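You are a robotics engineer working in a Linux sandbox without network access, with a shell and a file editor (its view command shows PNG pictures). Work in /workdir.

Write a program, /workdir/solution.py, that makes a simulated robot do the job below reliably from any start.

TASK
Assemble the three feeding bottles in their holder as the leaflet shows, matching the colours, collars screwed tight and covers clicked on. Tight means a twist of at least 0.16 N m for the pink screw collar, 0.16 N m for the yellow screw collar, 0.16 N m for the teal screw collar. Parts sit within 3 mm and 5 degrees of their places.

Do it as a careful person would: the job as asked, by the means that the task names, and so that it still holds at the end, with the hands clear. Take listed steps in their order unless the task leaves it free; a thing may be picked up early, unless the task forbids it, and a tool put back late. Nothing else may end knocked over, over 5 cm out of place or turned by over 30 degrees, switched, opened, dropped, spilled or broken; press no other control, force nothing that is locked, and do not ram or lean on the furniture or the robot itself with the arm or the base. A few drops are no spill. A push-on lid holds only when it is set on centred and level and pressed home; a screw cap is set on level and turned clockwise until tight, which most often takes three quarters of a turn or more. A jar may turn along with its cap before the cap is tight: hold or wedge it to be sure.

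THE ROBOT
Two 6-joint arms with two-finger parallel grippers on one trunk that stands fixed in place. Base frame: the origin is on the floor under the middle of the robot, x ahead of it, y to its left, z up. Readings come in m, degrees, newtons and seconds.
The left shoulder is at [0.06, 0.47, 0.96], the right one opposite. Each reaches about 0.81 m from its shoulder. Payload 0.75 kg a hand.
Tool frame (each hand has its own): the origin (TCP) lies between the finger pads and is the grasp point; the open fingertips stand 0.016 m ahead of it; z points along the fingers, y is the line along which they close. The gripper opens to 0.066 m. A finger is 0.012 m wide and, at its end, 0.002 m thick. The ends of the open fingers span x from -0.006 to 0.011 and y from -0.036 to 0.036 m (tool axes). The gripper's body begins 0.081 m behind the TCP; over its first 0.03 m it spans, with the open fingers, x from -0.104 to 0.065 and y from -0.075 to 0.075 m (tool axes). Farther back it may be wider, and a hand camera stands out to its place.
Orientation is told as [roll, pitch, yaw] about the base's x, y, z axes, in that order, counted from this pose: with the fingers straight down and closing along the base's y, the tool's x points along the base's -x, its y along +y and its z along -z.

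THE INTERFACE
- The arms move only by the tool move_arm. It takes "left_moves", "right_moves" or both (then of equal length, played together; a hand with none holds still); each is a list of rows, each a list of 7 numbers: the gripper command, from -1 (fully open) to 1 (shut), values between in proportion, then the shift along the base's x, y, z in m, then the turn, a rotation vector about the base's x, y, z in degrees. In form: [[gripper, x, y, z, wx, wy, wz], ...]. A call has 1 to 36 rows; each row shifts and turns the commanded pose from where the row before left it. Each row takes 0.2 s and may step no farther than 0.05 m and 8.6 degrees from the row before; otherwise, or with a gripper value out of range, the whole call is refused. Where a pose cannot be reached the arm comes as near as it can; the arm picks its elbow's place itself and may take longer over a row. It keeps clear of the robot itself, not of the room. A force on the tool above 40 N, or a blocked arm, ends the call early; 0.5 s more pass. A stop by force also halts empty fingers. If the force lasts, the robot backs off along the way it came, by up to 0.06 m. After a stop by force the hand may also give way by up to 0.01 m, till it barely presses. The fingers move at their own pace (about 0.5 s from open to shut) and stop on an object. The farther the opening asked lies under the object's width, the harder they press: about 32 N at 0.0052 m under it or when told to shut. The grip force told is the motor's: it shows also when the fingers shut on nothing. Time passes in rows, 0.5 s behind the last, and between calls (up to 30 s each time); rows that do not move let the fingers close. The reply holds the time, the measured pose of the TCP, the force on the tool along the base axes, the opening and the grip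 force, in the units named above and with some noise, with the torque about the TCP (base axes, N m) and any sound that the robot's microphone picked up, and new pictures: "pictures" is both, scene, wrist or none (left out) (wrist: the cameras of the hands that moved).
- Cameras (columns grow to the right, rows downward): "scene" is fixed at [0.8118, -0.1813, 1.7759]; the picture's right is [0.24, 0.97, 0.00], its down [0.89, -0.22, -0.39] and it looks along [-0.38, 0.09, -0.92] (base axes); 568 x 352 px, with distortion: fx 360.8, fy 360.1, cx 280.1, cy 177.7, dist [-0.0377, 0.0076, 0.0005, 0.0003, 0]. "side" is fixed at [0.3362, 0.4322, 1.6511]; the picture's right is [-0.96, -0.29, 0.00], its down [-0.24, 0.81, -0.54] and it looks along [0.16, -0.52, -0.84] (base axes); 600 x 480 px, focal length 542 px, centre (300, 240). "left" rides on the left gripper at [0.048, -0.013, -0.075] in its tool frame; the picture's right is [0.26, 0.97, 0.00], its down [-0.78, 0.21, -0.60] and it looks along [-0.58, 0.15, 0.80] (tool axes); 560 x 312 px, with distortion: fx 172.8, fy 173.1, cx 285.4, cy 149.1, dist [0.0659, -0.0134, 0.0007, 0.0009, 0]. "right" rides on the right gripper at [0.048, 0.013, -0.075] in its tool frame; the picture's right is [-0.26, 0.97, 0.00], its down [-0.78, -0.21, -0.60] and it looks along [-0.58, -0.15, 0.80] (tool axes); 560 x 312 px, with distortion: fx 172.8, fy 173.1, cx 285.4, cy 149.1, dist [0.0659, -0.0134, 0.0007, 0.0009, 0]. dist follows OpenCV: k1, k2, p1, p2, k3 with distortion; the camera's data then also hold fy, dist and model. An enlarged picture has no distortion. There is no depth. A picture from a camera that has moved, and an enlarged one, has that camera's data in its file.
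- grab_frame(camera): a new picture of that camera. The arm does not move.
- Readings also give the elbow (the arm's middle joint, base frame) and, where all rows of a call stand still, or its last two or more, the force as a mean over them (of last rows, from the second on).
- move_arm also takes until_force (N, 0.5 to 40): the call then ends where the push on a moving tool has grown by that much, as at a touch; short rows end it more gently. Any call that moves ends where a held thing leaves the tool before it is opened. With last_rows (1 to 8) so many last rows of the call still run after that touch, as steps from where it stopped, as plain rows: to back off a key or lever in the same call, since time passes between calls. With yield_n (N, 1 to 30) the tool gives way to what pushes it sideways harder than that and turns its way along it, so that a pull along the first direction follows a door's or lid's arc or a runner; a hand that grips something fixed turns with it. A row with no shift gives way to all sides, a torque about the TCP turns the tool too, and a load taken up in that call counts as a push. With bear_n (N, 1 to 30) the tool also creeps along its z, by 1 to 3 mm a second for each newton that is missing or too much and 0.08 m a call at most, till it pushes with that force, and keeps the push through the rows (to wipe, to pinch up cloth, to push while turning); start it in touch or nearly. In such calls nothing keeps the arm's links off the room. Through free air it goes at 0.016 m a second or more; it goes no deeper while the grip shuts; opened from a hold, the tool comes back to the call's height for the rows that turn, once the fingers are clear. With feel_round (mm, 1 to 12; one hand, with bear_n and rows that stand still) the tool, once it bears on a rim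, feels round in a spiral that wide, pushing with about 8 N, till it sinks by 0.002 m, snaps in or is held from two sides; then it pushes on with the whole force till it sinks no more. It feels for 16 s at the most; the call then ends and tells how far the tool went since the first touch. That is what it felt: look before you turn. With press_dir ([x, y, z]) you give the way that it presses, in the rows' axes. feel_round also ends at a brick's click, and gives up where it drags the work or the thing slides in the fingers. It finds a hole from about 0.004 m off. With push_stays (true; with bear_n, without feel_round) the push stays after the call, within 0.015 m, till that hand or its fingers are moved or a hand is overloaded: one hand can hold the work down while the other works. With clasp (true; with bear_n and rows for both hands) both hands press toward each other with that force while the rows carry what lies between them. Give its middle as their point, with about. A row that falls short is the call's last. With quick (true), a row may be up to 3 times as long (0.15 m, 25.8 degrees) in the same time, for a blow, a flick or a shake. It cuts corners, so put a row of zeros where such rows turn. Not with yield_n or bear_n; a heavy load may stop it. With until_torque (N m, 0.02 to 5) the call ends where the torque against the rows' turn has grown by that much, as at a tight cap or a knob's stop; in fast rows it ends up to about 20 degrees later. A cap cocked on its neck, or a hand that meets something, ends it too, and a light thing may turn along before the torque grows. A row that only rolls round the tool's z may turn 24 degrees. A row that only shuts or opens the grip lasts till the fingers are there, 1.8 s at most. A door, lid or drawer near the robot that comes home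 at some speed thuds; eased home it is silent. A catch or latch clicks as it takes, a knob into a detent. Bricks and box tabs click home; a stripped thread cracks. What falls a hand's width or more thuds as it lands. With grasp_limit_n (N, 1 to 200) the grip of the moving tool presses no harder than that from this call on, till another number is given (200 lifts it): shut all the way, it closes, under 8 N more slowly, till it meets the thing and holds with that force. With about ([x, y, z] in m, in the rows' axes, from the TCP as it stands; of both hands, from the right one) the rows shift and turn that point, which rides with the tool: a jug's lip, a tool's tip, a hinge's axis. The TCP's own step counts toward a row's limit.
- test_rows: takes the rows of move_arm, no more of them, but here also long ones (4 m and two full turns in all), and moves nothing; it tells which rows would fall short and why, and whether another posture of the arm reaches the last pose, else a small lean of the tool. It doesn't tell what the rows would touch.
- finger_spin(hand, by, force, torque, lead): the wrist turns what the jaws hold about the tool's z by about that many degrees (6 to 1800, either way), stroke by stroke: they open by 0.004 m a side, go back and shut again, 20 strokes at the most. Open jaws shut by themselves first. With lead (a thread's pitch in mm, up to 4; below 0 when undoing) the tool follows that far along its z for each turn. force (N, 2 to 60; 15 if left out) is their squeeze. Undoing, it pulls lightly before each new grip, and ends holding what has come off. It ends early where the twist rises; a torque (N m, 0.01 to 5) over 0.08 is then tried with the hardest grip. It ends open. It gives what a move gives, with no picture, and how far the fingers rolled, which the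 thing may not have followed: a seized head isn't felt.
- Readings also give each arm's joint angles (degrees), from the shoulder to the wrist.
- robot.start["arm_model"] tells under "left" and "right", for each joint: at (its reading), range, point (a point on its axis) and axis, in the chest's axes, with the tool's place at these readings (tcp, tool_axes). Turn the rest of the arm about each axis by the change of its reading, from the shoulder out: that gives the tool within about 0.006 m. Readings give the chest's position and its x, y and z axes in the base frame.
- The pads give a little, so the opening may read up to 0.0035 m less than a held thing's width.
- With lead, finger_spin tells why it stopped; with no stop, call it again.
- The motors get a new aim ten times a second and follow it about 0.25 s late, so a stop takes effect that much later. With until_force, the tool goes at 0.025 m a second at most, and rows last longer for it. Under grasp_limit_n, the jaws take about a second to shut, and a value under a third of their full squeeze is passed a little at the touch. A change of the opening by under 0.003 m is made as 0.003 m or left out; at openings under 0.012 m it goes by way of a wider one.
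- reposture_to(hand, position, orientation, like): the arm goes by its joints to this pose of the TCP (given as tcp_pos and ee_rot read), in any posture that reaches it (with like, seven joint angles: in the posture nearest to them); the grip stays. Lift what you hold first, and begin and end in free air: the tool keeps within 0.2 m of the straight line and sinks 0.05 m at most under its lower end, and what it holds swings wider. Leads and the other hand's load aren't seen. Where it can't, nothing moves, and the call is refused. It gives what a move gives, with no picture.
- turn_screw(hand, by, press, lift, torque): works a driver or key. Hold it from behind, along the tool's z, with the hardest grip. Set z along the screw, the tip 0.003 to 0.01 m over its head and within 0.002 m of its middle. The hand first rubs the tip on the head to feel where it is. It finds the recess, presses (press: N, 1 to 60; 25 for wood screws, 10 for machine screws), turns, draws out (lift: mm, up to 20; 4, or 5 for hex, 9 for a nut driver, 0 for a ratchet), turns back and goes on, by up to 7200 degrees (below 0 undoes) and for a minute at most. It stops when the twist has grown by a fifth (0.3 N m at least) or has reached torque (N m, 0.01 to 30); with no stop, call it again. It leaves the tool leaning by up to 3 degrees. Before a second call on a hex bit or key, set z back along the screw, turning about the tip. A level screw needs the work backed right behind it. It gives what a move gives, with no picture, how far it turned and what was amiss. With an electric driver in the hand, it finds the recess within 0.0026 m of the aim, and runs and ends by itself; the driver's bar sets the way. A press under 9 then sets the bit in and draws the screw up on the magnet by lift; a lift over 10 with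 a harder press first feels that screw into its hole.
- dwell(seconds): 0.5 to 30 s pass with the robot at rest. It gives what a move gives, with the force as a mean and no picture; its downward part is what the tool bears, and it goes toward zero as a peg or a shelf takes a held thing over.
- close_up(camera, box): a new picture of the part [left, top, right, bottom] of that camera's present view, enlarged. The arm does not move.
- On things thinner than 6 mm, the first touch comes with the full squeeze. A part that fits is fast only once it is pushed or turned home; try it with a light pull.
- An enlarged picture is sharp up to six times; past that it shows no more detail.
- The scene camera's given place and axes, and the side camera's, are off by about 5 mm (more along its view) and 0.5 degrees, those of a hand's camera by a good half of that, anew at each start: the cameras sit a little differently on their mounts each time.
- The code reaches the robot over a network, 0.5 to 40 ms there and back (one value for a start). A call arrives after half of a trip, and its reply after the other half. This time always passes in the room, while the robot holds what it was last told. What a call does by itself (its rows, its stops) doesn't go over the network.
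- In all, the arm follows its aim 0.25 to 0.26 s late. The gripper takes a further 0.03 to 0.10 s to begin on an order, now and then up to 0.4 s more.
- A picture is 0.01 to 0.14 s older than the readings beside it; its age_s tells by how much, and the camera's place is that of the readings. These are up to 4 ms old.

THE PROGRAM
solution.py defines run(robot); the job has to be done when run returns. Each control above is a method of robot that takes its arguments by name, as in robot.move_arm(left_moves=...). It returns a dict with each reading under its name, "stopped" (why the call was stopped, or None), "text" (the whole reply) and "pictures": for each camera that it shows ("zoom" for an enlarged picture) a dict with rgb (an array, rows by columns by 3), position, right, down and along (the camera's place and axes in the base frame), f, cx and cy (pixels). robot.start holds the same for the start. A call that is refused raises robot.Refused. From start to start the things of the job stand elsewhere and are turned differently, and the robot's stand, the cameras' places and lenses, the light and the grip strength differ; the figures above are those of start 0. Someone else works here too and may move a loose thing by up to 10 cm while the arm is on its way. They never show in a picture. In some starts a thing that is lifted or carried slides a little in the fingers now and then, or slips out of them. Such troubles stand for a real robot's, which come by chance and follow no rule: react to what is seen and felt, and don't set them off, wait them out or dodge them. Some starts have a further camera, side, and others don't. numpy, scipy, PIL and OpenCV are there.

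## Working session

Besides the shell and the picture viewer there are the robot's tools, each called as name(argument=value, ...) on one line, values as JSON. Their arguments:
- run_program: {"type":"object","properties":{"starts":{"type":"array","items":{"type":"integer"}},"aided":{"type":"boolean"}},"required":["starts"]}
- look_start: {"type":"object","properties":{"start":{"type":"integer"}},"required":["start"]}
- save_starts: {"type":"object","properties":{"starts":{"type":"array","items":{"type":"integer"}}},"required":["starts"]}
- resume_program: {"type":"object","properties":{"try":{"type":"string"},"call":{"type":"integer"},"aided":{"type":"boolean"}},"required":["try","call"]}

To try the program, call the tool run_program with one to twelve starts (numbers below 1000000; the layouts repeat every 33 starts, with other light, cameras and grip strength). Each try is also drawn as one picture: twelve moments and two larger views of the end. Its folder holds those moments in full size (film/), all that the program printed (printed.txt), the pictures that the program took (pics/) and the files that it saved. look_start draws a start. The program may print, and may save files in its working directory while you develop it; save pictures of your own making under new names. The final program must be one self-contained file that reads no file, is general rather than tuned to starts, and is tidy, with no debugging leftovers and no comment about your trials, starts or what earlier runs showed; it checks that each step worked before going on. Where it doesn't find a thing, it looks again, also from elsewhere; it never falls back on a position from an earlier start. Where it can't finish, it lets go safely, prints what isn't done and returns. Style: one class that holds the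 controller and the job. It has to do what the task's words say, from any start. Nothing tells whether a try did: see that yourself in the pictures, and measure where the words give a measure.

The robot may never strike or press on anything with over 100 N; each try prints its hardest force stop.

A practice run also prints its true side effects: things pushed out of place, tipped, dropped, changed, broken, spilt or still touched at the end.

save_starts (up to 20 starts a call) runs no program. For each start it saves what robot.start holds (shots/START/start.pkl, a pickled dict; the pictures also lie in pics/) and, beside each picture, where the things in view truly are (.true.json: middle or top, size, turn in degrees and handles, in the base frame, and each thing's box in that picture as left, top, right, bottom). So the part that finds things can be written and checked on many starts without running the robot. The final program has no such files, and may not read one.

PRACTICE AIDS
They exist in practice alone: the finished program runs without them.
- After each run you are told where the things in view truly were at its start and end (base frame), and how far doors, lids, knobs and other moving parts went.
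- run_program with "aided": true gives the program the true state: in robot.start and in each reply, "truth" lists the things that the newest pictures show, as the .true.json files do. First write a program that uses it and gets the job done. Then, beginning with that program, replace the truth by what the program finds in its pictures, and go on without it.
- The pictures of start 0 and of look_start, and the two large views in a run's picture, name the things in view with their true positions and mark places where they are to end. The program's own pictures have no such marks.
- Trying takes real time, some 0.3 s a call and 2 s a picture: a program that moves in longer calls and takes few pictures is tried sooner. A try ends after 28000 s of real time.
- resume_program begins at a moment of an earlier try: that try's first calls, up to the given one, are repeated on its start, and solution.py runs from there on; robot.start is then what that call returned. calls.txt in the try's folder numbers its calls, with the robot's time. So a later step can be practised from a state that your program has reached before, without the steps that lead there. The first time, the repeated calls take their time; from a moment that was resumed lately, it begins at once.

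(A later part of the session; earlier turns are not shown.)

```bash
cd /workdir/dev; cat src/80_act.py
```

```text
    # ---- seeing single parts

    def neighbours(self, T, without=()):
        return [(shape, pose) for shape, pose in self.bodies(without) if norm(pose[:3, 3] - T[:3, 3]) < 0.18]

    def locate(self, arm, part, radius):
        """Measure where a loose part is, within a distance of where it was last seen."""
        view = self.hand_view(arm, apply(part.T, part.shape.skin), radius + 0.008)
        others = self.neighbours(part.T, [part])
        finds = [sharpen([view], part.shape, part.T, rest_spread(part.T), others, 6 if radius else 2.5)]
        if radius:
            finds += fit_part([view], part.kind, part.shape, apply(part.T, part.shape.anchor), radius, self.board, others)
        best = max(finds, key=lambda find: find.support * (find.share + 1))
        self.note("locate", part.kind, view, [(part.shape, best.T)], part.T, best.share, best.support)
        if best.support < 0.5 or best.support + best.share < 0.62:
            raise RuntimeError(f"a {part.kind} is not where it was seen")
        part.T = respun(best.T, part.T)

    def holds(self, arm):
        """Whether a part that was taken still keeps the fingers apart."""
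        return arm.held is not None and self.finger_gap(arm) > 2.5 * MM

    def held_pose(self, arm):
        return self.tool(arm) @ inverse(arm.held.grasp)

    def inspect(self, arm, also=np.zeros((0, 3))):
        """Measure how the held part sits in the fingers. Returns the view, which also shows the points given."""
        part = arm.held
        if not self.holds(arm):
            raise RuntimeError(f"a {part.kind} is not in the fingers")
        view = self.hand_view(arm, np.vstack([apply(self.held_pose(arm), part.shape.skin), also]), 0.008)
        T = view.tool @ inverse(part.grasp)
        best = fit_held(view, part.kind, part.shape, T, self.finger_gap(arm), self.neighbours(T))
        if best.support < 0.55:
            view = self.hand_view(arm)
            best = fit_held(view, part.kind, part.shape, T, self.finger_gap(arm), self.neighbours(T))
        self.note("inspect", part.kind, view, [(part.shape, best.T)], T, best.squash, best.support)
        part.recognised, part.width = best.support > 0.5, max(part.width, self.finger_gap(arm))
        if part.recognised:
            part.grasp = inverse(respun(best.T, T)) @ view.tool
        return view

    def sight_stack(self, view, colour, foot, others=()):
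        """Where a bottle, or its empty ring, is in a view: the foot straight under its top, should it lean a little."""
        members = [(part.shape, part.level) for part in self.stacks[colour]] or [(SHAPES["ring", colour], 0)]
        top = UP * max(height + shape.height for shape, height in members)
        foot = frame([*foot[:2, 3], self.ring_pose(colour)[2, 3]], self.board[:3, :3])
        model, widths = stack_edges(members, others), search_widths([view], apply(foot, top), 4)
        fit = align([view], model, foot, top, [0.003] * 3 + [0.01] * 3, widths, 0.25 * MM)
        if self.stacks[colour] and fit.support < 0.6:
            ring = self.ring_pose(colour)
            leaning = max((align([view], model, ring @ turn(2, heading * DEG) @ turn(1, 2.5 * DEG), np.zeros(3),
                                 [0.002] * 3 + [0.04] * 3, widths, 0.25 * MM) for heading in range(0, 360, 45)),
                          key=lambda fit: fit.support)
            fit = leaning if leaning.support > fit.support + 0.12 else fit
        self.note("stack", colour, view, [(shape, fit.T @ frame(UP * height)) for shape, height in members], foot, fit.count, fit.support)
        return frame(apply(fit.T, top) - top, self.board[:3, :3]) if fit.support > 0.3 else foot

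    def sight(self, arm, colour, foot, audit=False):
        """Measure, in one picture, the held part in the fingers and the stack under it. Returns the stack's foot.

        An audit makes sure that the stack's top part is still there.
        """
        part = arm.held
        view = self.inspect(arm, apply(foot, circle(0.028, {"bottle": 0.012, "tube": 0.07}.get(part.kind, 0.09), 12)))
        if not part.recognised:
            raise RuntimeError(f"a {part.kind} sits oddly in the fingers")
        held = [(part.shape, self.held_pose(arm))]
        foot = self.sight_stack(view, colour, foot, held)
        if audit:
            top = self.stacks[colour][-1]
            hide(view, apply(held[0][1], part.shape.skin))
            find = sharpen([view], top.shape, foot @ frame(UP * top.level), [MM] * 3 + [0.02] * 3,
                           held + self.neighbours(foot, [top]), 1.5)
            self.note("audit", top.kind, find.share, find.support)
            if find.share < -0.15 and find.support < 0.82:
                self.stacks[colour].pop()
                self.unsure.add(colour)
                raise RuntimeError(f"the {top.kind} of the {colour} bottle is not in its place any more")
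        return foot

    def check_place(self, arm, part, colour, foot, rest, enough=0.8):
        """Look for a part that is not yet counted to a stack on top of it; it should rest so high over its place.

        It is added to the stack if it sits well, and to the loose parts if it sits askew. Returns whether it sits well.
        """
        part.level = SEATS[part.kind][0] * MM + rest
        part.T = foot @ frame(UP * part.level)
        view = self.hand_view(arm, apply(part.T, part.shape.skin), 0.016)
        place = self.sight_stack(view, colour, foot, [(part.shape, part.T)]) @ frame(UP * part.level)
        others, finds = self.neighbours(place), []
        enough -= 0.12 * (part.kind in ("bottle", "tube"))
        for tilt, heights, widest in ((0, (0, 4, 8, -4), 4), (12, (4,), 4), (24, (7,), 6), (38, (12,), 6)):
            if not any(find.support > enough + 0.07 and find.share > 0.2 for find in finds):
                starts = [place @ frame(UP * height * MM) @ turn(2, heading * DEG) @ turn(1, tilt * DEG)
                          for height in heights for heading in range(0, 360 if tilt else 1, 45)]
                finds += [sharpen([view], part.shape, start, [0.003] * 3 + [0.1] * 3, others, widest) for start in starts]
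        best = max(finds, key=lambda find: find.support + 0.3 * find.share + 0.02 * (find is finds[0]))
        self.note("seated", part.kind, view, [(part.shape, best.T)], place, best.share, best.support)
        if best.support < 0.55 or best.share < 0:
            return False
        off = apply(inverse(place) @ best.T, part.shape.anchor) - part.shape.anchor
        if norm(off[:2]) > 4 * MM or off[2] > 4.5 * MM or best.T[2, 2] < np.cos(5 * DEG) or best.support < enough:
            part.T, part.quality = best.T, np.inf
            self.loose.append(part)
            return False
        self.add_to_stack(part, colour)
        return True

    def add_to_stack(self, part, colour):
        part.T = self.ring_pose(colour) @ frame(UP * part.level)
        self.stacks[colour].append(part)
        self.unsure.discard(colour)

    # ---- taking and setting down

    def hover_posture(self, arm, T, distance):
        """The posture that holds the tool a distance back from T, leaning outward if the arm is too short for that."""
        T, leans = backed_off(T, distance), np.arange(0, 31, 2) * DEG
        axis = unit(np.cross(T[:3, 3] - arm.shoulder, UP))
        options = self.joints_for(arm, np.array([frame(T[:3, 3], rotation(axis * lean) @ T[:3, :3]) for lean in leans]))
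        return options[np.argmin(np.minimum(strain(options), 50) + leans / (1.5 * DEG) + 99 * np.isnan(options).any(1))]

    def pick(self, part, colour, plan):
        """Take a loose part that is meant for a ring. Returns the plan that it was in the end taken by."""
        for attempt in range(1, 5):
            arm, expected = plan.arm, part.T
            self.note("plan", arm.name, plan.cost, plan.direct, plan.width / MM, angle_between(plan.pose[:3, 2], -part.T[:3, 2]) / DEG)
            arm.gap = opening(plan.width, plan.margin)
            self.travel(arm, self.hover_posture(arm, plan.pose, 0.065))
            self.locate(arm, part, 0.012)
            change = difference(part.T @ frame(part.shape.anchor), expected @ frame(part.shape.anchor))
            if norm(change[:3]) < attempt * 4 * MM and norm(change[3:]) < attempt * 5 * DEG:
                break
            plan = self.plan_pick(part, colour)
            if plan is None:
                raise RuntimeError(f"there is no way to take hold of a {part.kind}")
        else:
            raise RuntimeError(f"a {part.kind} does not keep still")
        hold = inverse(expected) @ plan.pose
        self.move_line(arm, backed_off(part.T @ hold, 0.025))
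        self.locate(arm, part, 0)
        self.move_line(arm, part.T @ hold, 0.008)
        self.settle(arm, part.T @ hold, 1.5 * MM, 1.5 * MM, 3)
        self.set_gap(arm, 0, grasp_limit_n=GRIP_FORCES[part.kind])
        self.note("gripped", self.finger_gap(arm) / MM, self.reading[arm.name + "_gripper_force"], difference(self.tool(arm), part.T @ hold)[:3] / MM)
        if not max(plan.width - 0.018, 2.5 * MM) < self.finger_gap(arm) < plan.width + 0.014:
            raise RuntimeError(f"the fingers do not meet a {part.kind}")
        self.loose = [other for other in self.loose if other is not part]
        part.grasp, part.width = inverse(part.T) @ self.tool(arm), plan.width
        arm.held = part
        self.set_gap(arm, 0)
        self.lift_clear(arm)
        self.inspect(arm)
        return plan

    def lift_clear(self, arm):
        """Lift the held part out of whatever it stands in."""
        heights = np.arange(0.03, 0.11, 0.01)
        room = self.clearance(frame(UP * heights[:, None]) @ self.tool(arm), self.load_points(arm))
        self.lift(arm, heights[np.argmax(np.minimum(room, 3 * MM))])

    def lower(self, arm, T):
        """Go down to a pose in short steps, but no farther than to where the load rests on something."""
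        start = self.tool(arm)
        way = difference(T, start)
        for share in np.linspace(0, 1, int(norm(way[:3]) / 0.009) + 2)[1:]:
            if not self.bears(arm):
                self.move_through(arm, [displaced(start, way * share)], blind=True)
        if not self.bears(arm):
            self.settle(arm, T, 3 * MM, 1.5 * MM)
        if self.bears(arm):
            self.relax(arm)

    def let_go(self, arm, width):
        """Open the fingers and draw back."""
        self.set_gap(arm, opening(width, LEAVING_MARGIN))
        arm.held = None
        self.move_line(arm, self.tool(arm, self.hover_posture(arm, self.tool(arm), 0.04)), 0.01)

    def set_aside(self, arm, colour):
        """Put the held part down on the mat, so that it can be taken in a better way."""
        part = arm.held
        finishes = [(other, self.seat_costs(other, part.kind, colour)) for other in self.arms]
        for _ in range(3):
            grasp = part.grasp
            offer = arm, grasp_table(grasp, part.width), np.zeros(1)
            stance = self.best_stance(part, [offer], finishes) or self.any_stance(arm)
            if stance is None:
                raise RuntimeError(f"there is no room to set down a {part.kind}")
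            self.note("aside", stance.cost, stance.rest[:3, 3], stance.rest[:3, 2])
            self.travel(arm, self.joints_for(arm, frame(UP * (0.03 if part.recognised else 0.06)) @ stance.pose))
            self.inspect(arm)
            if angle_between(inverse(grasp)[:3, 2], inverse(part.grasp)[:3, 2]) < 6 * DEG:
                break
        self.lower(arm, stance.pose @ inverse(grasp) @ part.grasp)
        part.T = stance.rest
        self.loose.append(part)
        self.let_go(arm, part.width)

    def seat(self, arm, colour):
        """Bring the held part to its place on a ring's stack, or set it aside if its grasp does not allow that."""
        part, foot, way = arm.held, self.ring_pose(colour), self.plan_seat(arm, colour)
        height, clear, line_up, _, entered, drop = np.array(SEATS[part.kind]) * MM
        if way is None:
            return self.set_aside(arm, colour)
        self.note("seat cost", len(way), np.degrees(np.arccos(-(way[[0, -1]] @ part.grasp)[:, 2, 2])))

        def pose(stage, lift=0.0):
            return foot @ frame(UP * (height + lift)) @ way[stage] @ part.grasp

        def above():
            return self.held_pose(arm)[2, 3] - foot[2, 3] - height

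        self.travel(arm, self.joints_for(arm, pose(0, clear - line_up)))
        foot = self.sight(arm, colour, foot, audit=part.kind in ("teat", "collar"))
        self.unsure.add(colour)
        self.clicked = False
        for _ in range(4 if len(way) > 2 else 8):
            self.move_line(arm, pose(0), 0.006)
            foot = self.sight(arm, colour, foot)
            self.settle(arm, pose(0), {"bottle": 1.5, "tube": 2}.get(part.kind, 0.9) * MM)
            self.note("lined", difference(self.tool(arm), pose(0)) / np.repeat([MM, DEG], 3))
            self.move_line(arm, pose(1), 0.003)
            if len(way) > 2:
                self.settle(arm, pose(1), 1.5 * MM, 1.8 * MM, 2)
                self.note("dipped", difference(self.tool(arm), pose(1)) / np.repeat([MM, DEG], 3), self.reading[arm.name + "_ft_force"])
                self.settle(arm, pose(2), 0.8 * MM, 3 * MM, 2)
                self.note("hooked", difference(self.tool(arm), pose(2)) / np.repeat([MM, DEG], 3), self.reading[arm.name + "_ft_force"])
                self.move_line(arm, pose(3), 0.002)
            foot = self.sight(arm, colour, foot)
            self.note("down", np.r_[difference(self.tool(arm), pose(-1))[:2], above()] / MM, self.reading[arm.name + "_ft_force"])
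            if above() > entered or self.bears(arm):
                self.relax(arm)
                self.note("relaxed", above() / MM)
            if above() < entered or self.clicked:
                break
            self.lift(arm, max(line_up - above(), 0))
        else:
            raise RuntimeError(f"the {part.kind} does not go onto the {colour} bottle's place")
        if above() > drop:
            self.move_line(arm, frame(UP * (drop - above())) @ self.tool(arm), 0.004)
            if self.bears(arm):
                self.relax(arm)
        self.let_go(arm, part.width)
        part.fast, part.turned, part.level = part.kind not in ("collar", "cover"), 0.0, height
        if part.kind == "cover" and self.clicked:
            part.fast = True
            self.add_to_stack(part, colour)
        elif not self.check_place(arm, part, colour, foot, THREAD_DEPTH * (part.kind == "collar")):
            raise RuntimeError(f"the {part.kind} of the {colour} bottle does not sit well")

    # ---- screwing and pressing

    def stroke(self, plan, foot, level):
        """Grip a collar and turn it clockwise, with its bottle pressed down and, as planned, tipped to wedge it.

        Returns how far it turned, and whether the twist then showed it to be tight.
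        """
        arm, place = plan.arm, frame(UP * level) @ turn(2, plan.first)
        self.settle(arm, foot @ place @ plan.hold, MM, 2 * MM, 2)
        self.set_gap(arm, 0, grasp_limit_n=200)
        if abs(self.finger_gap(arm) / MM - GRIPS["collar"][0][2]) > 4:
            raise RuntimeError("the fingers do not meet the collar")
        grasp, q = inverse(foot @ place) @ self.tool(arm), self.joints(arm)
        lead = dead_band(q) * [0, 1, 1, 0, 0, 0] * np.sign(bend(q, -UP))
        down, side = -(11 if plan.lean else 13) * UP, plan.way * 18 * plan.lean
        shares = np.linspace(0, 1, 5 if plan.lean else 1)

        def pose(turned, share=1.0):
            return tipped(foot, plan.way, share * plan.lean) @ place @ turn(2, -turned) @ grasp

        self.move_through(arm, [pose(0, share) for share in shares], down + np.outer(shares, side), lead=lead)
        self.note("leaning", difference(self.tool(arm), pose(0)) / np.repeat([MM, DEG], 3), self.reading[arm.name + "_ft_force"])
        self.note("truth", foot)
        sweep, turned, twists = plan.first - plan.last, 0.0, [0.0, 0.0]
        while turned < sweep and min(twists[-2:]) < TIGHT_TWIST:
            step = (5 if twists[-1] < TIGHT_TWIST / 2 else 2.5) * DEG if plan.lean else sweep
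            angles = np.linspace(turned, min(turned + step, sweep), int(step / (7 * DEG)) + 2)[1:]
            self.move_through(arm, [pose(angle) for angle in angles], down + side, blind=True, lead=lead)
            twists.append(self.reading[arm.name + "_moment"] @ tipped(foot, plan.way, plan.lean)[:3, 2])
            turned = angles[-1]
        self.note("stroke", plan.lean / DEG, turned / DEG, difference(self.tool(arm), pose(turned)) / np.repeat([MM, DEG], 3), self.reading[arm.name + "_ft_force"], np.round(twists[2:], 2))
        self.note("truth", foot)
        if plan.lean:
            self.move_through(arm, [pose(turned, share) for share in shares[::-1]], down / 2, blind=True, lead=lead)
        self.relax(arm, lead / 3)
        self.set_gap(arm, opening(GRIPS["collar"][0][2] * MM, STROKE_MARGIN))
        self.note("truth", foot)
        return turned, min(twists[-2:]) >= TIGHT_TWIST

    def screw(self, colour):
        """Run a collar down its thread, then wedge the bottle and turn on until the twist is high enough."""
        collar, foot, tight = self.stacks[colour][-1], self.ring_pose(colour), False
        width, seat = GRIPS["collar"][0][2] * MM, SEATS["collar"][0] * MM
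        for lean in (0, *WEDGE_TILTS):
            plan, turned = self.plan_strokes(colour, lean), 0.0
            arm, goal = plan.arm, collar.turned + 110 * DEG if lean else THREAD_TURN - 25 * DEG
            self.note("strokes", arm.name, plan.first / DEG, plan.last / DEG, plan.cost, plan.way, np.degrees(np.arccos(-plan.hold[2, 2])))

            def pose(angle):
                return foot @ frame(UP * collar.level) @ turn(2, plan.first - angle) @ plan.hold

            arm.gap = opening(width, LEAVING_MARGIN)
            self.travel(arm, self.hover_posture(arm, pose(0), 0.04))
            foot = self.sight_stack(self.hand_view(arm, apply(collar.T, collar.shape.skin), 0.02), colour, foot)
            self.settle(arm, self.tool(arm, self.hover_posture(arm, pose(0), 0.025)), 1.5 * MM, 5 * MM, 2)
            while collar.turned < goal and not tight:
                self.move_line(arm, pose(turned), 0.008)
                self.move_through(arm, [pose(angle) for angle in np.linspace(turned, 0, int(turned / (8 * DEG)) + 2)[1:]])
                foot = self.sight_stack(self.hand_view(arm, apply(collar.T, collar.shape.skin), 0.02), colour, foot)
                turned, tight = self.stroke(plan, foot, collar.level)
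                collar.turned += turned
                collar.level = seat + THREAD_DEPTH * max(1 - collar.turned / THREAD_TURN, 0)
            self.let_go(arm, width)
            if tight:
                break
        else:
            raise RuntimeError(f"the {colour} collar does not get tight")
        self.unsure.add(colour)
        collar.fast = self.check_place(arm, self.stacks[colour].pop(), colour, foot, 0, 0.65)
        if not collar.fast:
            raise RuntimeError(f"the {colour} collar is not down on its bottle")

    def hover_over_stack(self, kind, colour):
        """Bring the arm that can best work there over the place of a part in a stack. Returns the arm."""
        holds = grasps(kind)
        holds = holds[holds.suits & (holds.slant > 17 * DEG) & (holds.slant < 62 * DEG)]
        options = []
        for arm in self.arms:
            cost, poses = self.rate(arm, self.seat_pose(kind, colour), holds, LEAVING_MARGIN, self.bodies(), (0, 0.05))
            best = np.unravel_index(np.argmin(cost + holds.slant), cost.shape)
            options.append((cost[best] + holds.slant[best[1]], arm, poses[best]))
        cost, arm, pose = min(options, key=lambda option: option[0])
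        if not np.isfinite(cost):
            raise RuntimeError(f"no hand gets to the {colour} bottle")
        arm.gap = opening(holds.width[0], LEAVING_MARGIN)
        self.travel(arm, self.hover_posture(arm, pose, 0.05))
        return arm

    def press(self, colour):
        """Press a cover down with the shut fingertips until it clicks."""
        cover, foot = self.stacks[colour][-1], self.ring_pose(colour)
        arm = self.hover_over_stack("cover", colour)
        attitude, top = self.tool(arm)[:3, :3], UP * (cover.level + cover.shape.height)

        def pose(above):
            return frame(apply(foot, top) + UP * above, attitude) @ frame([-0.005, 0, -0.016])

        self.lift(arm, max(pose(0.015)[2, 3] - self.tool(arm)[2, 3], 0))
        arm.gap = 0.002
        self.move_line(arm, pose(0.012))
        foot = self.sight_stack(self.hand_view(arm, apply(cover.T, cover.shape.skin), 0.02), colour, foot)
        self.settle(arm, pose(0.008), 1.5 * MM)
        self.move_line(arm, pose(0), 0.004)
        drift, self.clicked = np.zeros(6), False
        for force in range(6, 60, 5):
            self.move_through(arm, [displaced(pose(0), -drift)], -force * UP, blind=True)
            drift += difference(self.tool(arm), pose(0)) * [0.7, 0.7, 0, 0.7, 0.7, 0]
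            self.note("press", force, difference(self.tool(arm), pose(0)) / np.repeat([MM, DEG], 3), self.reading[arm.name + "_ft_force"], self.clicked)
            missed = self.tool(arm)[2, 3] < pose(-0.009)[2, 3]
            if self.clicked or missed or norm(self.reading[arm.name + "_ft_force"]) > 34:
                break
        self.relax(arm)
        self.lift(arm, 0.03)
        cover.fast = self.clicked
        if not cover.fast:
            self.loose.append(self.stacks[colour].pop())
            self.unsure.add(colour)
            raise RuntimeError(f"the {colour} cover does not click")

    # ---- the job

    def undone(self, kind):
        """The colours of the bottles for which that step is still to be done."""
        index = STEPS.index(kind)
        return [colour for colour, stack in self.stacks.items() if len(stack) <= index or not stack[index].fast]

    def advance(self, kind):
        """Do the next thing for a step: fasten a part that is in its place, or fetch one."""
        for colour in self.undone(kind):
            if len(self.stacks[colour]) > STEPS.index(kind):
                return self.screw(colour) if kind == "collar" else self.press(colour)
        parts = [part for part in self.loose if part.kind == kind]
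        leftward = sum(apply(inverse(self.board), part.T[:3, 3])[1] for part in parts) > 0
        for detours in (False, True):
            for colour in self.undone(kind)[::-1 if leftward else 1]:
                plans = [(self.plan_pick(part, colour, detours), part) for part in parts if part.colour in (None, colour)]
                plans = [(plan, part) for plan, part in plans if plan and (detours or plan.cost < 4.5)]
                if plans:
                    plan, part = min(plans, key=lambda option: option[0].cost)
                    self.failed_grasps.append(plan.pose)
                    plan = self.pick(part, colour, plan)
                    self.failed_grasps.pop()
                    return self.seat(plan.arm, colour) if plan.direct else self.set_aside(plan.arm, colour)
        raise RuntimeError(f"no {kind} is to be seen within reach")

    def free_hands(self):
        """After a mishap: stop pressing, set down what a hand still holds, and draw back."""
        for arm in self.arms:
            self.relax(arm)
            if self.holds(arm):
                self.inspect(arm)
                self.lift_clear(arm)
                self.set_aside(arm, arm.held.colour or self.undone(arm.held.kind)[0])
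            elif self.tool(arm)[2, 3] < self.board[2, 3] + 0.18:
                arm.held = None
                self.set_gap(arm, min(self.finger_gap(arm) + 2 * LEAVING_MARGIN, FULL_GAP))
                self.lift(arm, 0.05)
            arm.held = None

    def take_stock(self, kind, closely=False):
        """Find the parts for a step. Look on the stacks where one may be, and with the hands' cameras if any is missing."""
        def missing(own):
            found = [part for part in self.loose if (part.kind, part.colour) == (kind, own)]
            count = self.still_wanted().count((kind, own)) - len(found)
            if count < 0:
                weakest = min(found, key=lambda part: part.quality)
                self.loose = [part for part in self.loose if part is not weakest]
            return count > 0

        self.survey(kind if closely else None)
        owns = {colour: None if kind in ("tube", "teat") else colour for colour in self.undone(kind)}
        for colour, own in owns.items():
            if len(self.stacks[colour]) == STEPS.index(kind) and (colour in self.unsure or closely and missing(own)):
                part = Record(kind=kind, colour=own, shape=SHAPES[kind, own], fast=kind not in ("collar", "cover"),
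                              turned=0.0)
                count = len(self.loose)
                self.check_place(self.hover_over_stack(kind, colour), part, colour, self.ring_pose(colour),
                                 THREAD_DEPTH * (kind == "collar"), 0.68)
                if len(self.loose) == count:
                    self.unsure.discard(colour)
        if any([missing(own) for own in owns.values()]) and not closely:
            self.take_stock(kind, True)

    def next_step(self):
        return next((kind for kind in STEPS if self.undone(kind)), None)

    def assemble(self):
        """Do the leaflet's steps in order, each for all three bottles, going on after mishaps."""
        record, idle, surveyed = 0, 0, None
        while kind := self.next_step():
            try:
                if surveyed != kind:
                    self.free_hands()
                    self.take_stock(kind, closely=idle > 3)
                    surveyed = kind
                if self.undone(kind):
                    self.advance(kind)
            except self.MISHAPS as mishap:
                print(f"Trying again: {mishap}")
                self.note("mishap", mishap)
                surveyed = None
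            done = sum(part.fast for part in self.placed())
            record, idle = max(record, done), 0 if done > record else idle + 1
            self.note("mark", f"{kind} {len(self.undone(kind))}")
            if idle > 12:
                raise RuntimeError(f"the {kind}s do not get into their places")

    def prepare(self):
        for arm in self.arms:
            self.park(arm)
        self.find_board()
        for arm in self.arms:
            self.calibrate(arm)
        self.note("mark", "calibrated")

    def withdraw(self):
        """Set down whatever is still held and take both hands away."""
        for _ in range(3):
            try:
                if any(arm.held for arm in self.arms) or self.placed() and self.next_step():
                    self.free_hands()
                for arm in self.arms:
                    self.park(arm)
                return
            except self.MISHAPS as mishap:
                print(f"While drawing back: {mishap}")

    def run(self):
        try:
            self.prepare()
            self.assemble()
        except self.MISHAPS as mishap:
            print(f"Giving up: {mishap}")
        self.withdraw()
        for kind in STEPS:
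            for colour in self.undone(kind):
                print(f"Not done: the step '{kind}' of the {colour} bottle.")
        if not self.next_step():
            print("All three bottles are assembled.")


def run(robot):
    BottleJob(robot).run()
```

```bash
cd /workdir/dev; cat src/60_job.py
```

```text
# ---------------------------------------------------------------- the controller and the job

class BottleJob:
    """Finds the parts, calibrates both arms with their cameras, and assembles the bottles step by step."""

    TABLE_HEIGHT_GUESS = 0.75
    PARKED = np.array([45, -35, 128, 0, 80, 0]) * DEG
    TURNS = turn(2, np.arange(0, 360, 7.5) * DEG)

    def __init__(self, robot):
        self.robot, self.reading = robot, robot.start
        self.arms = [self.make_arm(hand) for hand in HANDS]
        self.fixed_cameras = [Record(name=name, lens=lens_of(picture), T=picture_pose(picture), gain=None)
                              for name, picture in robot.start["pictures"].items() if name not in HANDS]
        self.board = self.leaflet = None
        self.loose, self.failed_grasps = [], []
        self.stacks = {colour: [] for colour in COLOURS}
        self.unsure, self.clicked = set(), False
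        self.MISHAPS = (RuntimeError, ValueError, robot.Refused)

    def make_arm(self, hand):
        model = self.robot.start["arm_model"][hand]
        shoulder = np.add(self.robot.start["chest position"], model["point"][1])
        picture = self.robot.start["pictures"][hand]
        arm = Record(name=hand, side=np.sign(shoulder[1]), shoulder=shoulder, lens=lens_of(picture), gain=np.ones(3),
                     errors=np.zeros(15), sightings=[], lead=np.zeros(6), gap=FULL_GAP, held=None)
        arm.mount = inverse(self.read_pose(arm)) @ picture_pose(picture)
        arm.planned = arm.reached = self.joints(arm)
        return arm

    def note(self, *words):
        pass

    # ---- where the arms are

    def read_pose(self, arm):
        turned = Rotation.from_euler("xyz", self.reading[arm.name + "_ee_rot"], degrees=True).as_matrix()
        return frame(self.reading[arm.name + "_tcp_pos"], turned @ np.diag([-1.0, 1, -1]))

    def joints(self, arm):
        return solve_joints(frame(-arm.shoulder) @ self.read_pose(arm))

    def tool(self, arm, q=None, errors=None):
        """The tool's true pose for joint readings q (default: the present ones)."""
        errors = arm.errors if errors is None else errors
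        return frame(arm.shoulder + errors[6:9]) @ forward((self.joints(arm) if q is None else q) + errors[:6])

    def joints_for(self, arm, T):
        return solve_joints(frame(-arm.shoulder - arm.errors[6:9]) @ T) - arm.errors[:6]

    def camera_mount(self, arm, errors=None):
        errors = arm.errors if errors is None else errors
        return arm.mount @ frame(errors[9:12], rotation(errors[12:]))

    def finger_gap(self, arm):
        return self.reading[arm.name + "_finger_gap"]

    # ---- motion

    def command(self, arm, rows, **options):
        self.reading = self.robot.move_arm(**{arm.name + "_moves": rows}, **options)
        self.clicked |= any(word in self.reading["text"].partition("heard:")[2] for word in ("snap", "click"))
        return self.reading["stopped"]

    def follow(self, arm, path, blind=False, lead=None):
        """Lead the joints along a path, commanding each beyond its friction, or by a fixed lead.

        The path starts where the arm is measured to be or, if blind, where the last path ended.
        """
        last, ahead = arm.planned, arm.lead
        if not blind:
            last = self.joints(arm)
            ahead = np.clip(ahead - (last - arm.reached), -dead_band(last), dead_band(last))
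        aim, rows, stopped = command_for(last, ahead), [], None
        grip = float(np.clip(1 - 2 * arm.gap / FULL_GAP, -1, 1))
        for q in path:
            ahead, last = np.clip(ahead + 10 * (q - last), -dead_band(q), dead_band(q)) if lead is None else lead, q
            step = difference(command_for(q, ahead), aim)
            count = int(max(norm(step[:3]) / 0.049, norm(step[3:]) / (8.5 * DEG))) + 1
            rows += [[grip, *(step[:3] / count).tolist(), *(step[3:] / count / DEG).tolist()]] * count
            aim = command_for(q, ahead)
        while rows and not stopped:
            stopped, rows = self.command(arm, rows[:36]), rows[36:]
        arm.reached = self.joints(arm)
        arm.planned, arm.lead = (arm.reached, np.zeros(6)) if stopped else (last, ahead)
        if stopped:
            raise RuntimeError(stopped)

    def move_joints(self, arm, corners, pace=1.0):
        """Go through joint-space corners, easing in and out."""
        corners = [self.joints(arm), *corners]
        path = np.vstack([np.linspace(a, b, 25) for a, b in zip(corners, corners[1:])])
        poses = forward(path)
        steps = np.array([difference(a, b) for a, b in zip(poses[1:], poses)])
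        cost = np.max([norm(steps[:, :3]) / 0.042, norm(steps[:, 3:]) / (7.5 * DEG),
                       np.abs(np.diff(path, axis=0)).max(1) / (9 * DEG)], 0) / pace
        rows = np.r_[0, np.cumsum(cost + 1e-6)]
        speeds = np.r_[0.4, 0.75, np.ones(max(int(rows[-1] - 1.5), 0)), 0.7, 0.4, 0.15, 0]
        marks = np.cumsum(speeds) / speeds.sum() * rows[-1]
        self.follow(arm, np.array([np.interp(marks, rows, joint) for joint in path.T]).T)

    def move_line(self, arm, T, step=0.012):
        start = self.tool(arm)
        way = difference(T, start)
        count = int(max(norm(way[:3]) / step, norm(way[3:]) / (min(4, step / MM) * DEG))) + 1
        self.move_through(arm, [displaced(start, way * k / count) for k in range(1, count + 1)])

    def move_through(self, arm, poses, forces=np.zeros(3), **options):
        """Lead the tool through poses while it exerts a force, or one for each pose."""
        path = self.joints_for(arm, np.array(poses))
        if np.isnan(path).any():
            raise RuntimeError("a pose is out of reach")
        forces = np.broadcast_to(forces, (len(path), 3))
        self.follow(arm, [q + bend(q, force) for q, force in zip(path, forces)], **options)

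    def settle(self, arm, T, sideways=0.7 * MM, upright=3 * MM, tries=4):
        """Correct until the tool is within these distances of T, sparing the shoulder, which sticks the most."""
        for _ in range(tries):
            q, error = self.joints(arm), difference(T, self.tool(arm))
            if self.bears(arm):
                error[2] = max(error[2], 0)
            level = abs(error[2]) < upright
            if level and norm(error[:2]) < sideways and norm(error[3:]) < 1.5 * DEG:
                break
            scale = np.array([0.2 * MM, 0.2 * MM, 2 * MM, 0.7 * DEG, 0.7 * DEG, DEG])
            damping = np.diag(1 / np.array([5, 0.08 if level else 5, 5, 5, 5, 5]) / DEG)
            self.follow(arm, [q + np.linalg.lstsq(np.vstack([jacobian_of(q) / scale[:, None], damping]),
                                                  np.r_[error / scale, np.zeros(6)], rcond=None)[0]])

    def bears(self, arm):
        """Whether the tool presses down on something, beyond what the joints' friction shows."""
        return self.reading[arm.name + "_ft_force"][2] > 7.5

    def relax(self, arm, lead=np.zeros(6)):
        """Stop pressing: bring the command back to where the arm is."""
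        self.follow(arm, [self.joints(arm)], blind=True, lead=lead)

    def lift(self, arm, height):
        """Go straight up by a height, or as far as the arm reaches."""
        options = frame(UP * np.linspace(height, 0, 9)[:, None]) @ self.tool(arm)
        usable = self.joints_for(arm, options)[:, 2] > min(self.joints(arm)[2] - DEG, 24 * DEG)
        self.move_line(arm, options[np.argmax(usable)], 0.008)

    def set_gap(self, arm, gap, **options):
        arm.gap = gap
        if self.command(arm, [[1 - 2 * gap / FULL_GAP] + [0.0] * 6], **options):
            arm.planned, arm.reached, arm.lead = self.joints(arm), self.joints(arm), np.zeros(6)

    def travel(self, arm, goal):
        """Go to a posture by the lowest way that keeps clear of everything."""
        for other in self.arms:
            if other is not arm:
                self.park(other)
        self.go_clear(arm, goal)

    def park(self, arm):
        goal = self.PARKED * [arm.side, 1, 1, 1, 1, 1]
        if np.abs(self.joints(arm) - goal).max() > 6 * DEG:
            self.go_clear(arm, goal)

    def go_clear(self, arm, goal):
        start = self.joints(arm)
        routes = [[goal]] if self.board is None else [
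            [self.raised(arm, start, up), self.raised(arm, goal, down), goal]
            for up, down in ((0, 0), (0.04, 0.04), (0.09, 0.03), (0.03, 0.09), (0.09, 0.09), (0.15, 0.08),
                             (0.08, 0.15), (0.16, 0.16), (0.24, 0.24))]
        best = (-np.inf, routes[0])
        for route in routes if self.board is not None else ():
            corners = [start, *route]
            path = np.vstack([np.linspace(a, b, int(np.abs(b - a).max() / (1.5 * DEG)) + 2)
                              for a, b in zip(corners, corners[1:])])
            poses = self.tool(arm, path)
            room = self.clearance(poses, self.moving_points(arm), cap=0.04)
            away = [norm(poses[:, :3, 3] - poses[end, :3, 3]) for end in (0, -1)]
            wanted = np.min([np.full(len(room), 0.03), room[0] - 2 * MM + 0.2 * away[0],
                             room[-1] - 2 * MM + 0.2 * away[1]], 0)
            best = max(best, ((room - wanted).min(), route), key=lambda option: option[0])
            if best[0] >= 0:
                break
        self.move_joints(arm, best[1], 0.8 if arm.held else 1.0)

    def raised(self, arm, q, height):
        """The posture with the tool that much higher, drawn toward the shoulder if need be."""
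        T = frame(UP * height) @ self.tool(arm, q)
        inward = unit((arm.shoulder - T[:3, 3] + HAND_LENGTH * T[:3, 2]) * [1, 1, 0])
        options = self.joints_for(arm, frame(inward * np.arange(0, 0.2, 0.01)[:, None]) @ T)
        usable = np.flatnonzero(options[:, 2] >= min(q[2], 50 * DEG) - DEG)
        if height == 0 or not len(usable):
            return q
        higher = options[usable[0]]
        if higher[4] < 22 * DEG or np.abs(higher - q)[3:].max() > 45 * DEG:
            higher[3:] = q[3:]
        return higher

    # ---- keeping clear

    def ring_pose(self, colour):
        return self.board @ RING_PLACES[colour]

    def placed(self):
        return [part for stack in self.stacks.values() for part in stack]

    def bodies(self, without=()):
        """Shape and pose of every ring and every part that no hand holds."""
        parts = self.loose + self.placed()
        return ([(SHAPES["ring", colour], self.ring_pose(colour)) for colour in COLOURS]
                + [(part.shape, part.T) for part in parts if not any(part is other for other in without)])

    def moving_points(self, arm):
        points = hand_points(self.finger_gap(arm) if arm.held else arm.gap)
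        points[:, 4] = 1
        return np.vstack([points, self.load_points(arm)]) if arm.held else points

    def load_points(self, arm):
        load = apply(inverse(arm.held.grasp), arm.held.shape.skin[::2])
        return np.c_[load, np.tile([0, 1], (len(load), 1))]

    def clearance(self, poses, points, bodies=None, cap=0.02):
        """For each pose, the least room that the points (with their needs and weights) have to spare."""
        world = (points[:, :3] @ np.swapaxes(poses[:, :3, :3], 1, 2) + poses[:, None, :3, 3]).reshape(-1, 3)
        local = apply(inverse(self.board), world)
        room = local[:, 2] + BOARD_THICKNESS
        low = np.flatnonzero(local[:, 2] < 2 * RACK[1][2] + cap + 0.005)
        for box in (BOARD, JIG, RACK):
            room[low] = np.minimum(room[low], box_distance(local[low], *box))
        if self.leaflet is not None:
            far = np.flatnonzero(local[:, 0] > 0.1)
            sheet = apply(inverse(self.leaflet @ turn(1, -LEAFLET_SLOPE)), world[far])
            half = np.array([*LEAFLET_SIZE, 0.1]) / 2
            room[far] = np.minimum(room[far], box_distance(sheet, half * [1, 0, -1], half) - 0.004)
        near = np.flatnonzero(world[:, 0] < 0.25)
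        for arm in self.arms:
            for middle, half in ((arm.shoulder, (0.11, 0.11, 0.05)), (arm.shoulder * [1, 0, 0.5], (0.12, 0.62, 0.37))):
                room[near] = np.minimum(room[near], box_distance(world[near], middle, half))
        low = np.flatnonzero(local[:, 2] < 0.17 + cap)
        x, y = world[low, 0].copy(), world[low, 1].copy()
        for shape, T in self.bodies() if bodies is None else bodies:
            middle = apply(T, shape.middle)
            span = shape.radius + shape.height / 2 * np.abs(T[:2, 2]) + cap + 0.005
            near = low[(np.abs(x - middle[0]) < span[0]) & (np.abs(y - middle[1]) < span[1])]
            room[near] = np.minimum(room[near], shape_distance(shape, apply(inverse(T), world[near])))
        return np.minimum(((room.reshape(len(poses), -1) - points[:, 3]) * points[:, 4]).min(1), cap)

    # ---- cameras

    def enlarged(self, camera, box):
        box = np.clip(box, 0, np.tile(camera.lens.size, 2))
        return self.robot.close_up(camera=camera.name, box=box.round(1).tolist())["pictures"]["zoom"]

    def whole_picture(self, camera):
        return self.robot.grab_frame(camera=camera.name)["pictures"][camera.name]

    def hand_view(self, arm, points=None, margin=0.012):
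        """A view from the hand's camera, enlarged round the points if any are given. It carries the tool's pose."""
        if points is None:
            picture = self.whole_picture(arm)
        else:
            camera = Record(**vars(arm.lens), T=self.tool(arm) @ self.camera_mount(arm))
            pixels = np.clip(project(camera, points), 0, camera.size)
            border = margin * camera.f[0] / max(np.median(depth(camera, points)), 0.05) + 4
            half = camera.size / 2 * np.clip(((np.ptp(pixels, axis=0) + 2 * border) / camera.size).max(), 0.22, 1)
            middle = np.clip((pixels.min(0) + pixels.max(0)) / 2, half, camera.size - half)
            picture = self.enlarged(arm, np.r_[middle - half, middle + half])
        q = solve_joints(frame(-arm.shoulder) @ picture_pose(picture) @ inverse(arm.mount))
        view = make_view(picture, arm.gain, self.tool(arm, q) @ self.camera_mount(arm))
        view.q, view.tool, view.picture, view.doubt = q, self.tool(arm, q), picture, 0.3
        return view

    def register(self, view, spread, reaches):
        """Correct a view's camera pose on the board's edges. Returns the fit."""
        fit = align([view], board_edges, self.board, apply(inverse(self.board), view.T[:3, 3]), spread, reaches)
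        fit.camera = self.board @ inverse(fit.T) @ view.T
        return fit

    def find_board(self):
        """Take the board as the measure of all things, and place the fixed cameras by it."""
        views = []
        for camera in self.fixed_cameras:
            picture = self.whole_picture(camera)
            view = make_view(picture, 1, camera.T)
            guess = rough_board(view, self.TABLE_HEIGHT_GUESS) if self.board is None else self.board
            colour = mat_colour(view, guess)
            if colour is None:
                continue
            view = make_view(picture, MAT_RGB / colour, camera.T)
            fit = align([view], board_edges, guess, np.zeros(3), [0.02, 0.02, 0.03, 0.012, 0.012, 0.05],
                        [10, 7, 5, 3, 2, 2])
            self.note("board", camera.name, fit.support, fit.count)
            if fit.support > 0.35:
                if self.board is None:
                    self.board = frame(fit.T[:3, 3]) @ turn(2, np.arctan2(fit.T[1, 0], fit.T[0, 0]))
                view.T = camera.T = self.board @ inverse(fit.T) @ camera.T
                camera.gain = MAT_RGB / colour
                views.append(view)
        self.fixed_cameras = [camera for camera in self.fixed_cameras if camera.gain is not None]
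        if not views:
            raise RuntimeError("the work board is not to be seen")
        self.leaflet = find_leaflet(views, self.board)

    def track_board(self):
        """Follow the board, and what stands in the holder, if it has been shifted."""
        camera, corners = self.fixed_cameras[0], box_corners(*BOARD)
        fit = align([make_view(self.whole_picture(camera), camera.gain, camera.T)], board_edges, self.board,
                    np.zeros(3), [0.02, 0.02, 1e-5, 1e-5, 1e-5, 0.05], [10, 7, 5, 3, 2, 2])
        self.note("track", fit.support, difference(fit.T, self.board) / np.repeat([MM, DEG], 3))
        if fit.support > 0.35 and norm(apply(fit.T, corners) - apply(self.board, corners)).max() > 3 * MM:
            for part in self.placed():
                part.T = fit.T @ inverse(self.board) @ part.T
            self.board = fit.T

    def overview(self, camera):
        """The table round the board in one sharp view, joined from enlarged pictures."""
        lens = Record(**vars(camera.lens), T=camera.T)
        area = apply(self.board, np.moveaxis(np.mgrid[-0.21:0.38:0.02, -0.6:0.61:0.02, -0.01:0.12:0.11], 0, -1))
        pixels = project(lens, area.reshape(-1, 3))
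        pixels = pixels[in_view(lens, pixels)]
        zoom = np.clip(900 * norm(camera.T[:3, 3] - self.board[:3, 3]) / lens.f[0], 1.5, 3.5)
        tile = lens.size / zoom
        low, high = pixels.min(0), np.maximum(pixels.max(0) - tile, pixels.min(0))
        pictures = []
        for corner in np.stack(np.meshgrid(*(np.linspace(a, b, int(np.ceil((b - a) / (0.94 * size))) + 1)
                                             for a, b, size in zip(low, high, tile))), -1).reshape(-1, 2):
            if ((pixels > corner + 6) & (pixels < corner + tile - 6)).all(1).any():
                pictures.append(self.enlarged(camera, np.r_[corner, corner + tile]))
        view = make_view(stitch(pictures), camera.gain, camera.T)
        fit = self.register(view, [0.004] * 3 + [0.004] * 3, [5, 3, 2, 2])
        if fit.support > 0.25:
            view.T = camera.T = fit.camera
        hide_surroundings(view, self.board, self.leaflet)
        for part in self.placed():
            hide(view, apply(part.T, part.shape.skin))
        return view

    def still_wanted(self):
        return [(kind, None if kind in ("tube", "teat") else colour)
                for colour in COLOURS for kind in STEPS[len(self.stacks[colour]):]]

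    def survey(self, sought=None):
        """Find the parts that are not yet in the holder with the fixed cameras, and a sought kind with the hands' too."""
        for arm in self.arms:
            self.park(arm)
        self.track_board()
        views = [self.overview(camera) for camera in self.fixed_cameras]
        finds = find_parts(views, self.still_wanted(), self.board)
        for arm in self.arms if sought else ():
            for lookout in ((-0.1, 0.38, 0.3, 0, 15, 0), (-0.05, 0.12, 0.3, 0, 0, 0), (0, 0.25, 0.3, 0, 0, 150)):
                if self.look_from(arm, *lookout):
                    views.append(self.overview(Record(name=arm.name, lens=arm.lens, gain=arm.gain,
                                                      T=self.tool(arm) @ self.camera_mount(arm))))
        if sought:
            finds += find_parts(views, [pair for pair in self.still_wanted() if pair[0] == sought], self.board)
        self.loose = choose(finds, self.still_wanted())
        self.note("survey", views)

    def look_from(self, arm, x, y, z, tilt, swing, roll):
        """Go to a place over the arm's side of the board, or as near as it reaches. Returns whether it could."""
        place = apply(self.board, np.array([x, arm.side * y, z]))
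        outward = (place - arm.shoulder) * [1, 1, 0]
        T = tool_pose(place, np.arctan2(outward[1], outward[0]) + arm.side * swing * DEG, tilt * DEG,
                      arm.side * roll * DEG)
        options = self.joints_for(arm, frame(-outward * np.arange(0, 0.4, 0.02)[:, None]) @ T)
        usable = np.flatnonzero(options[:, 2] > 45 * DEG)
        if len(usable):
            self.travel(arm, options[usable[0]])
        return len(usable) > 0

    # ---- calibration

    def calibrate(self, arm):
        """Learn where the arm truly is from how its camera sees the board in several postures."""
        colours = []
        for lookout in ((-0.1, 0.2, 0.24, 0, 0, 0), (-0.12, 0.08, 0.21, 10, -30, -50), (-0.12, 0.1, 0.2, 35, -25, -130),
                        (-0.15, 0.05, 0.2, 25, 0, 0), (-0.1, 0.1, 0.2, 35, 20, 40), (-0.1, 0.22, 0.22, 20, 35, 70),
                        (-0.05, 0.15, 0.21, 45, 15, 140)):
            if self.look_from(arm, *lookout):
                view = self.hand_view(arm)
                colour = mat_colour(make_view(view.picture, 1, view.T), self.board)
                if colour is not None:
                    colours.append(colour)
                    arm.gain = MAT_RGB / np.median(colours, 0)
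                    self.add_sighting(arm, view)
        if len(arm.sightings) < 4:
            raise RuntimeError(f"the {arm.name} hand's camera does not make out the board")

    def add_sighting(self, arm, seen):
        """Add a view of the board to the arm's calibration."""
        fits = []
        for nod, pan in ((0, 0), (0.05, 0), (-0.05, 0), (0, 0.05), (0, -0.05))[:1 if len(arm.sightings) > 3 else 5]:
            view = make_view(seen.picture, arm.gain, seen.T @ turn(0, nod) @ turn(1, pan))
            fits.append(self.register(view, [0.02] * 3 + [0.06] * 3, [20, 14, 10, 6, 4, 3, 2, 2]))
        fit = max(fits, key=lambda fit: fit.count)
        self.note("sighting", arm.name, fit.count, fit.support, difference(fit.camera, seen.T) / np.repeat([MM, DEG], 3))
        if fit.count < 100 or fit.support < 0.4:
            return
        covariance = np.linalg.inv(fit.information) + np.diag(np.repeat([0.8 * MM, 0.15 * DEG], 3) ** 2)
        arm.sightings.append((seen.q, fit.camera, np.linalg.inv(np.linalg.cholesky(covariance))))
        spread = np.r_[np.array([1.5, 1.5, 1.5, 3, 3, 3]) * DEG, [0.015] * 3, [0.003] * 3, [0.35 * DEG] * 3]

        def misfit(scaled):
            errors = scaled * spread
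            mount = self.camera_mount(arm, errors)
            return np.concatenate([scaled] + [weight @ difference(self.tool(arm, q, errors) @ mount, camera)
                                              for q, camera, weight in arm.sightings])

        arm.errors = least_squares(misfit, arm.errors / spread, loss="soft_l1", f_scale=2).x * spread
```

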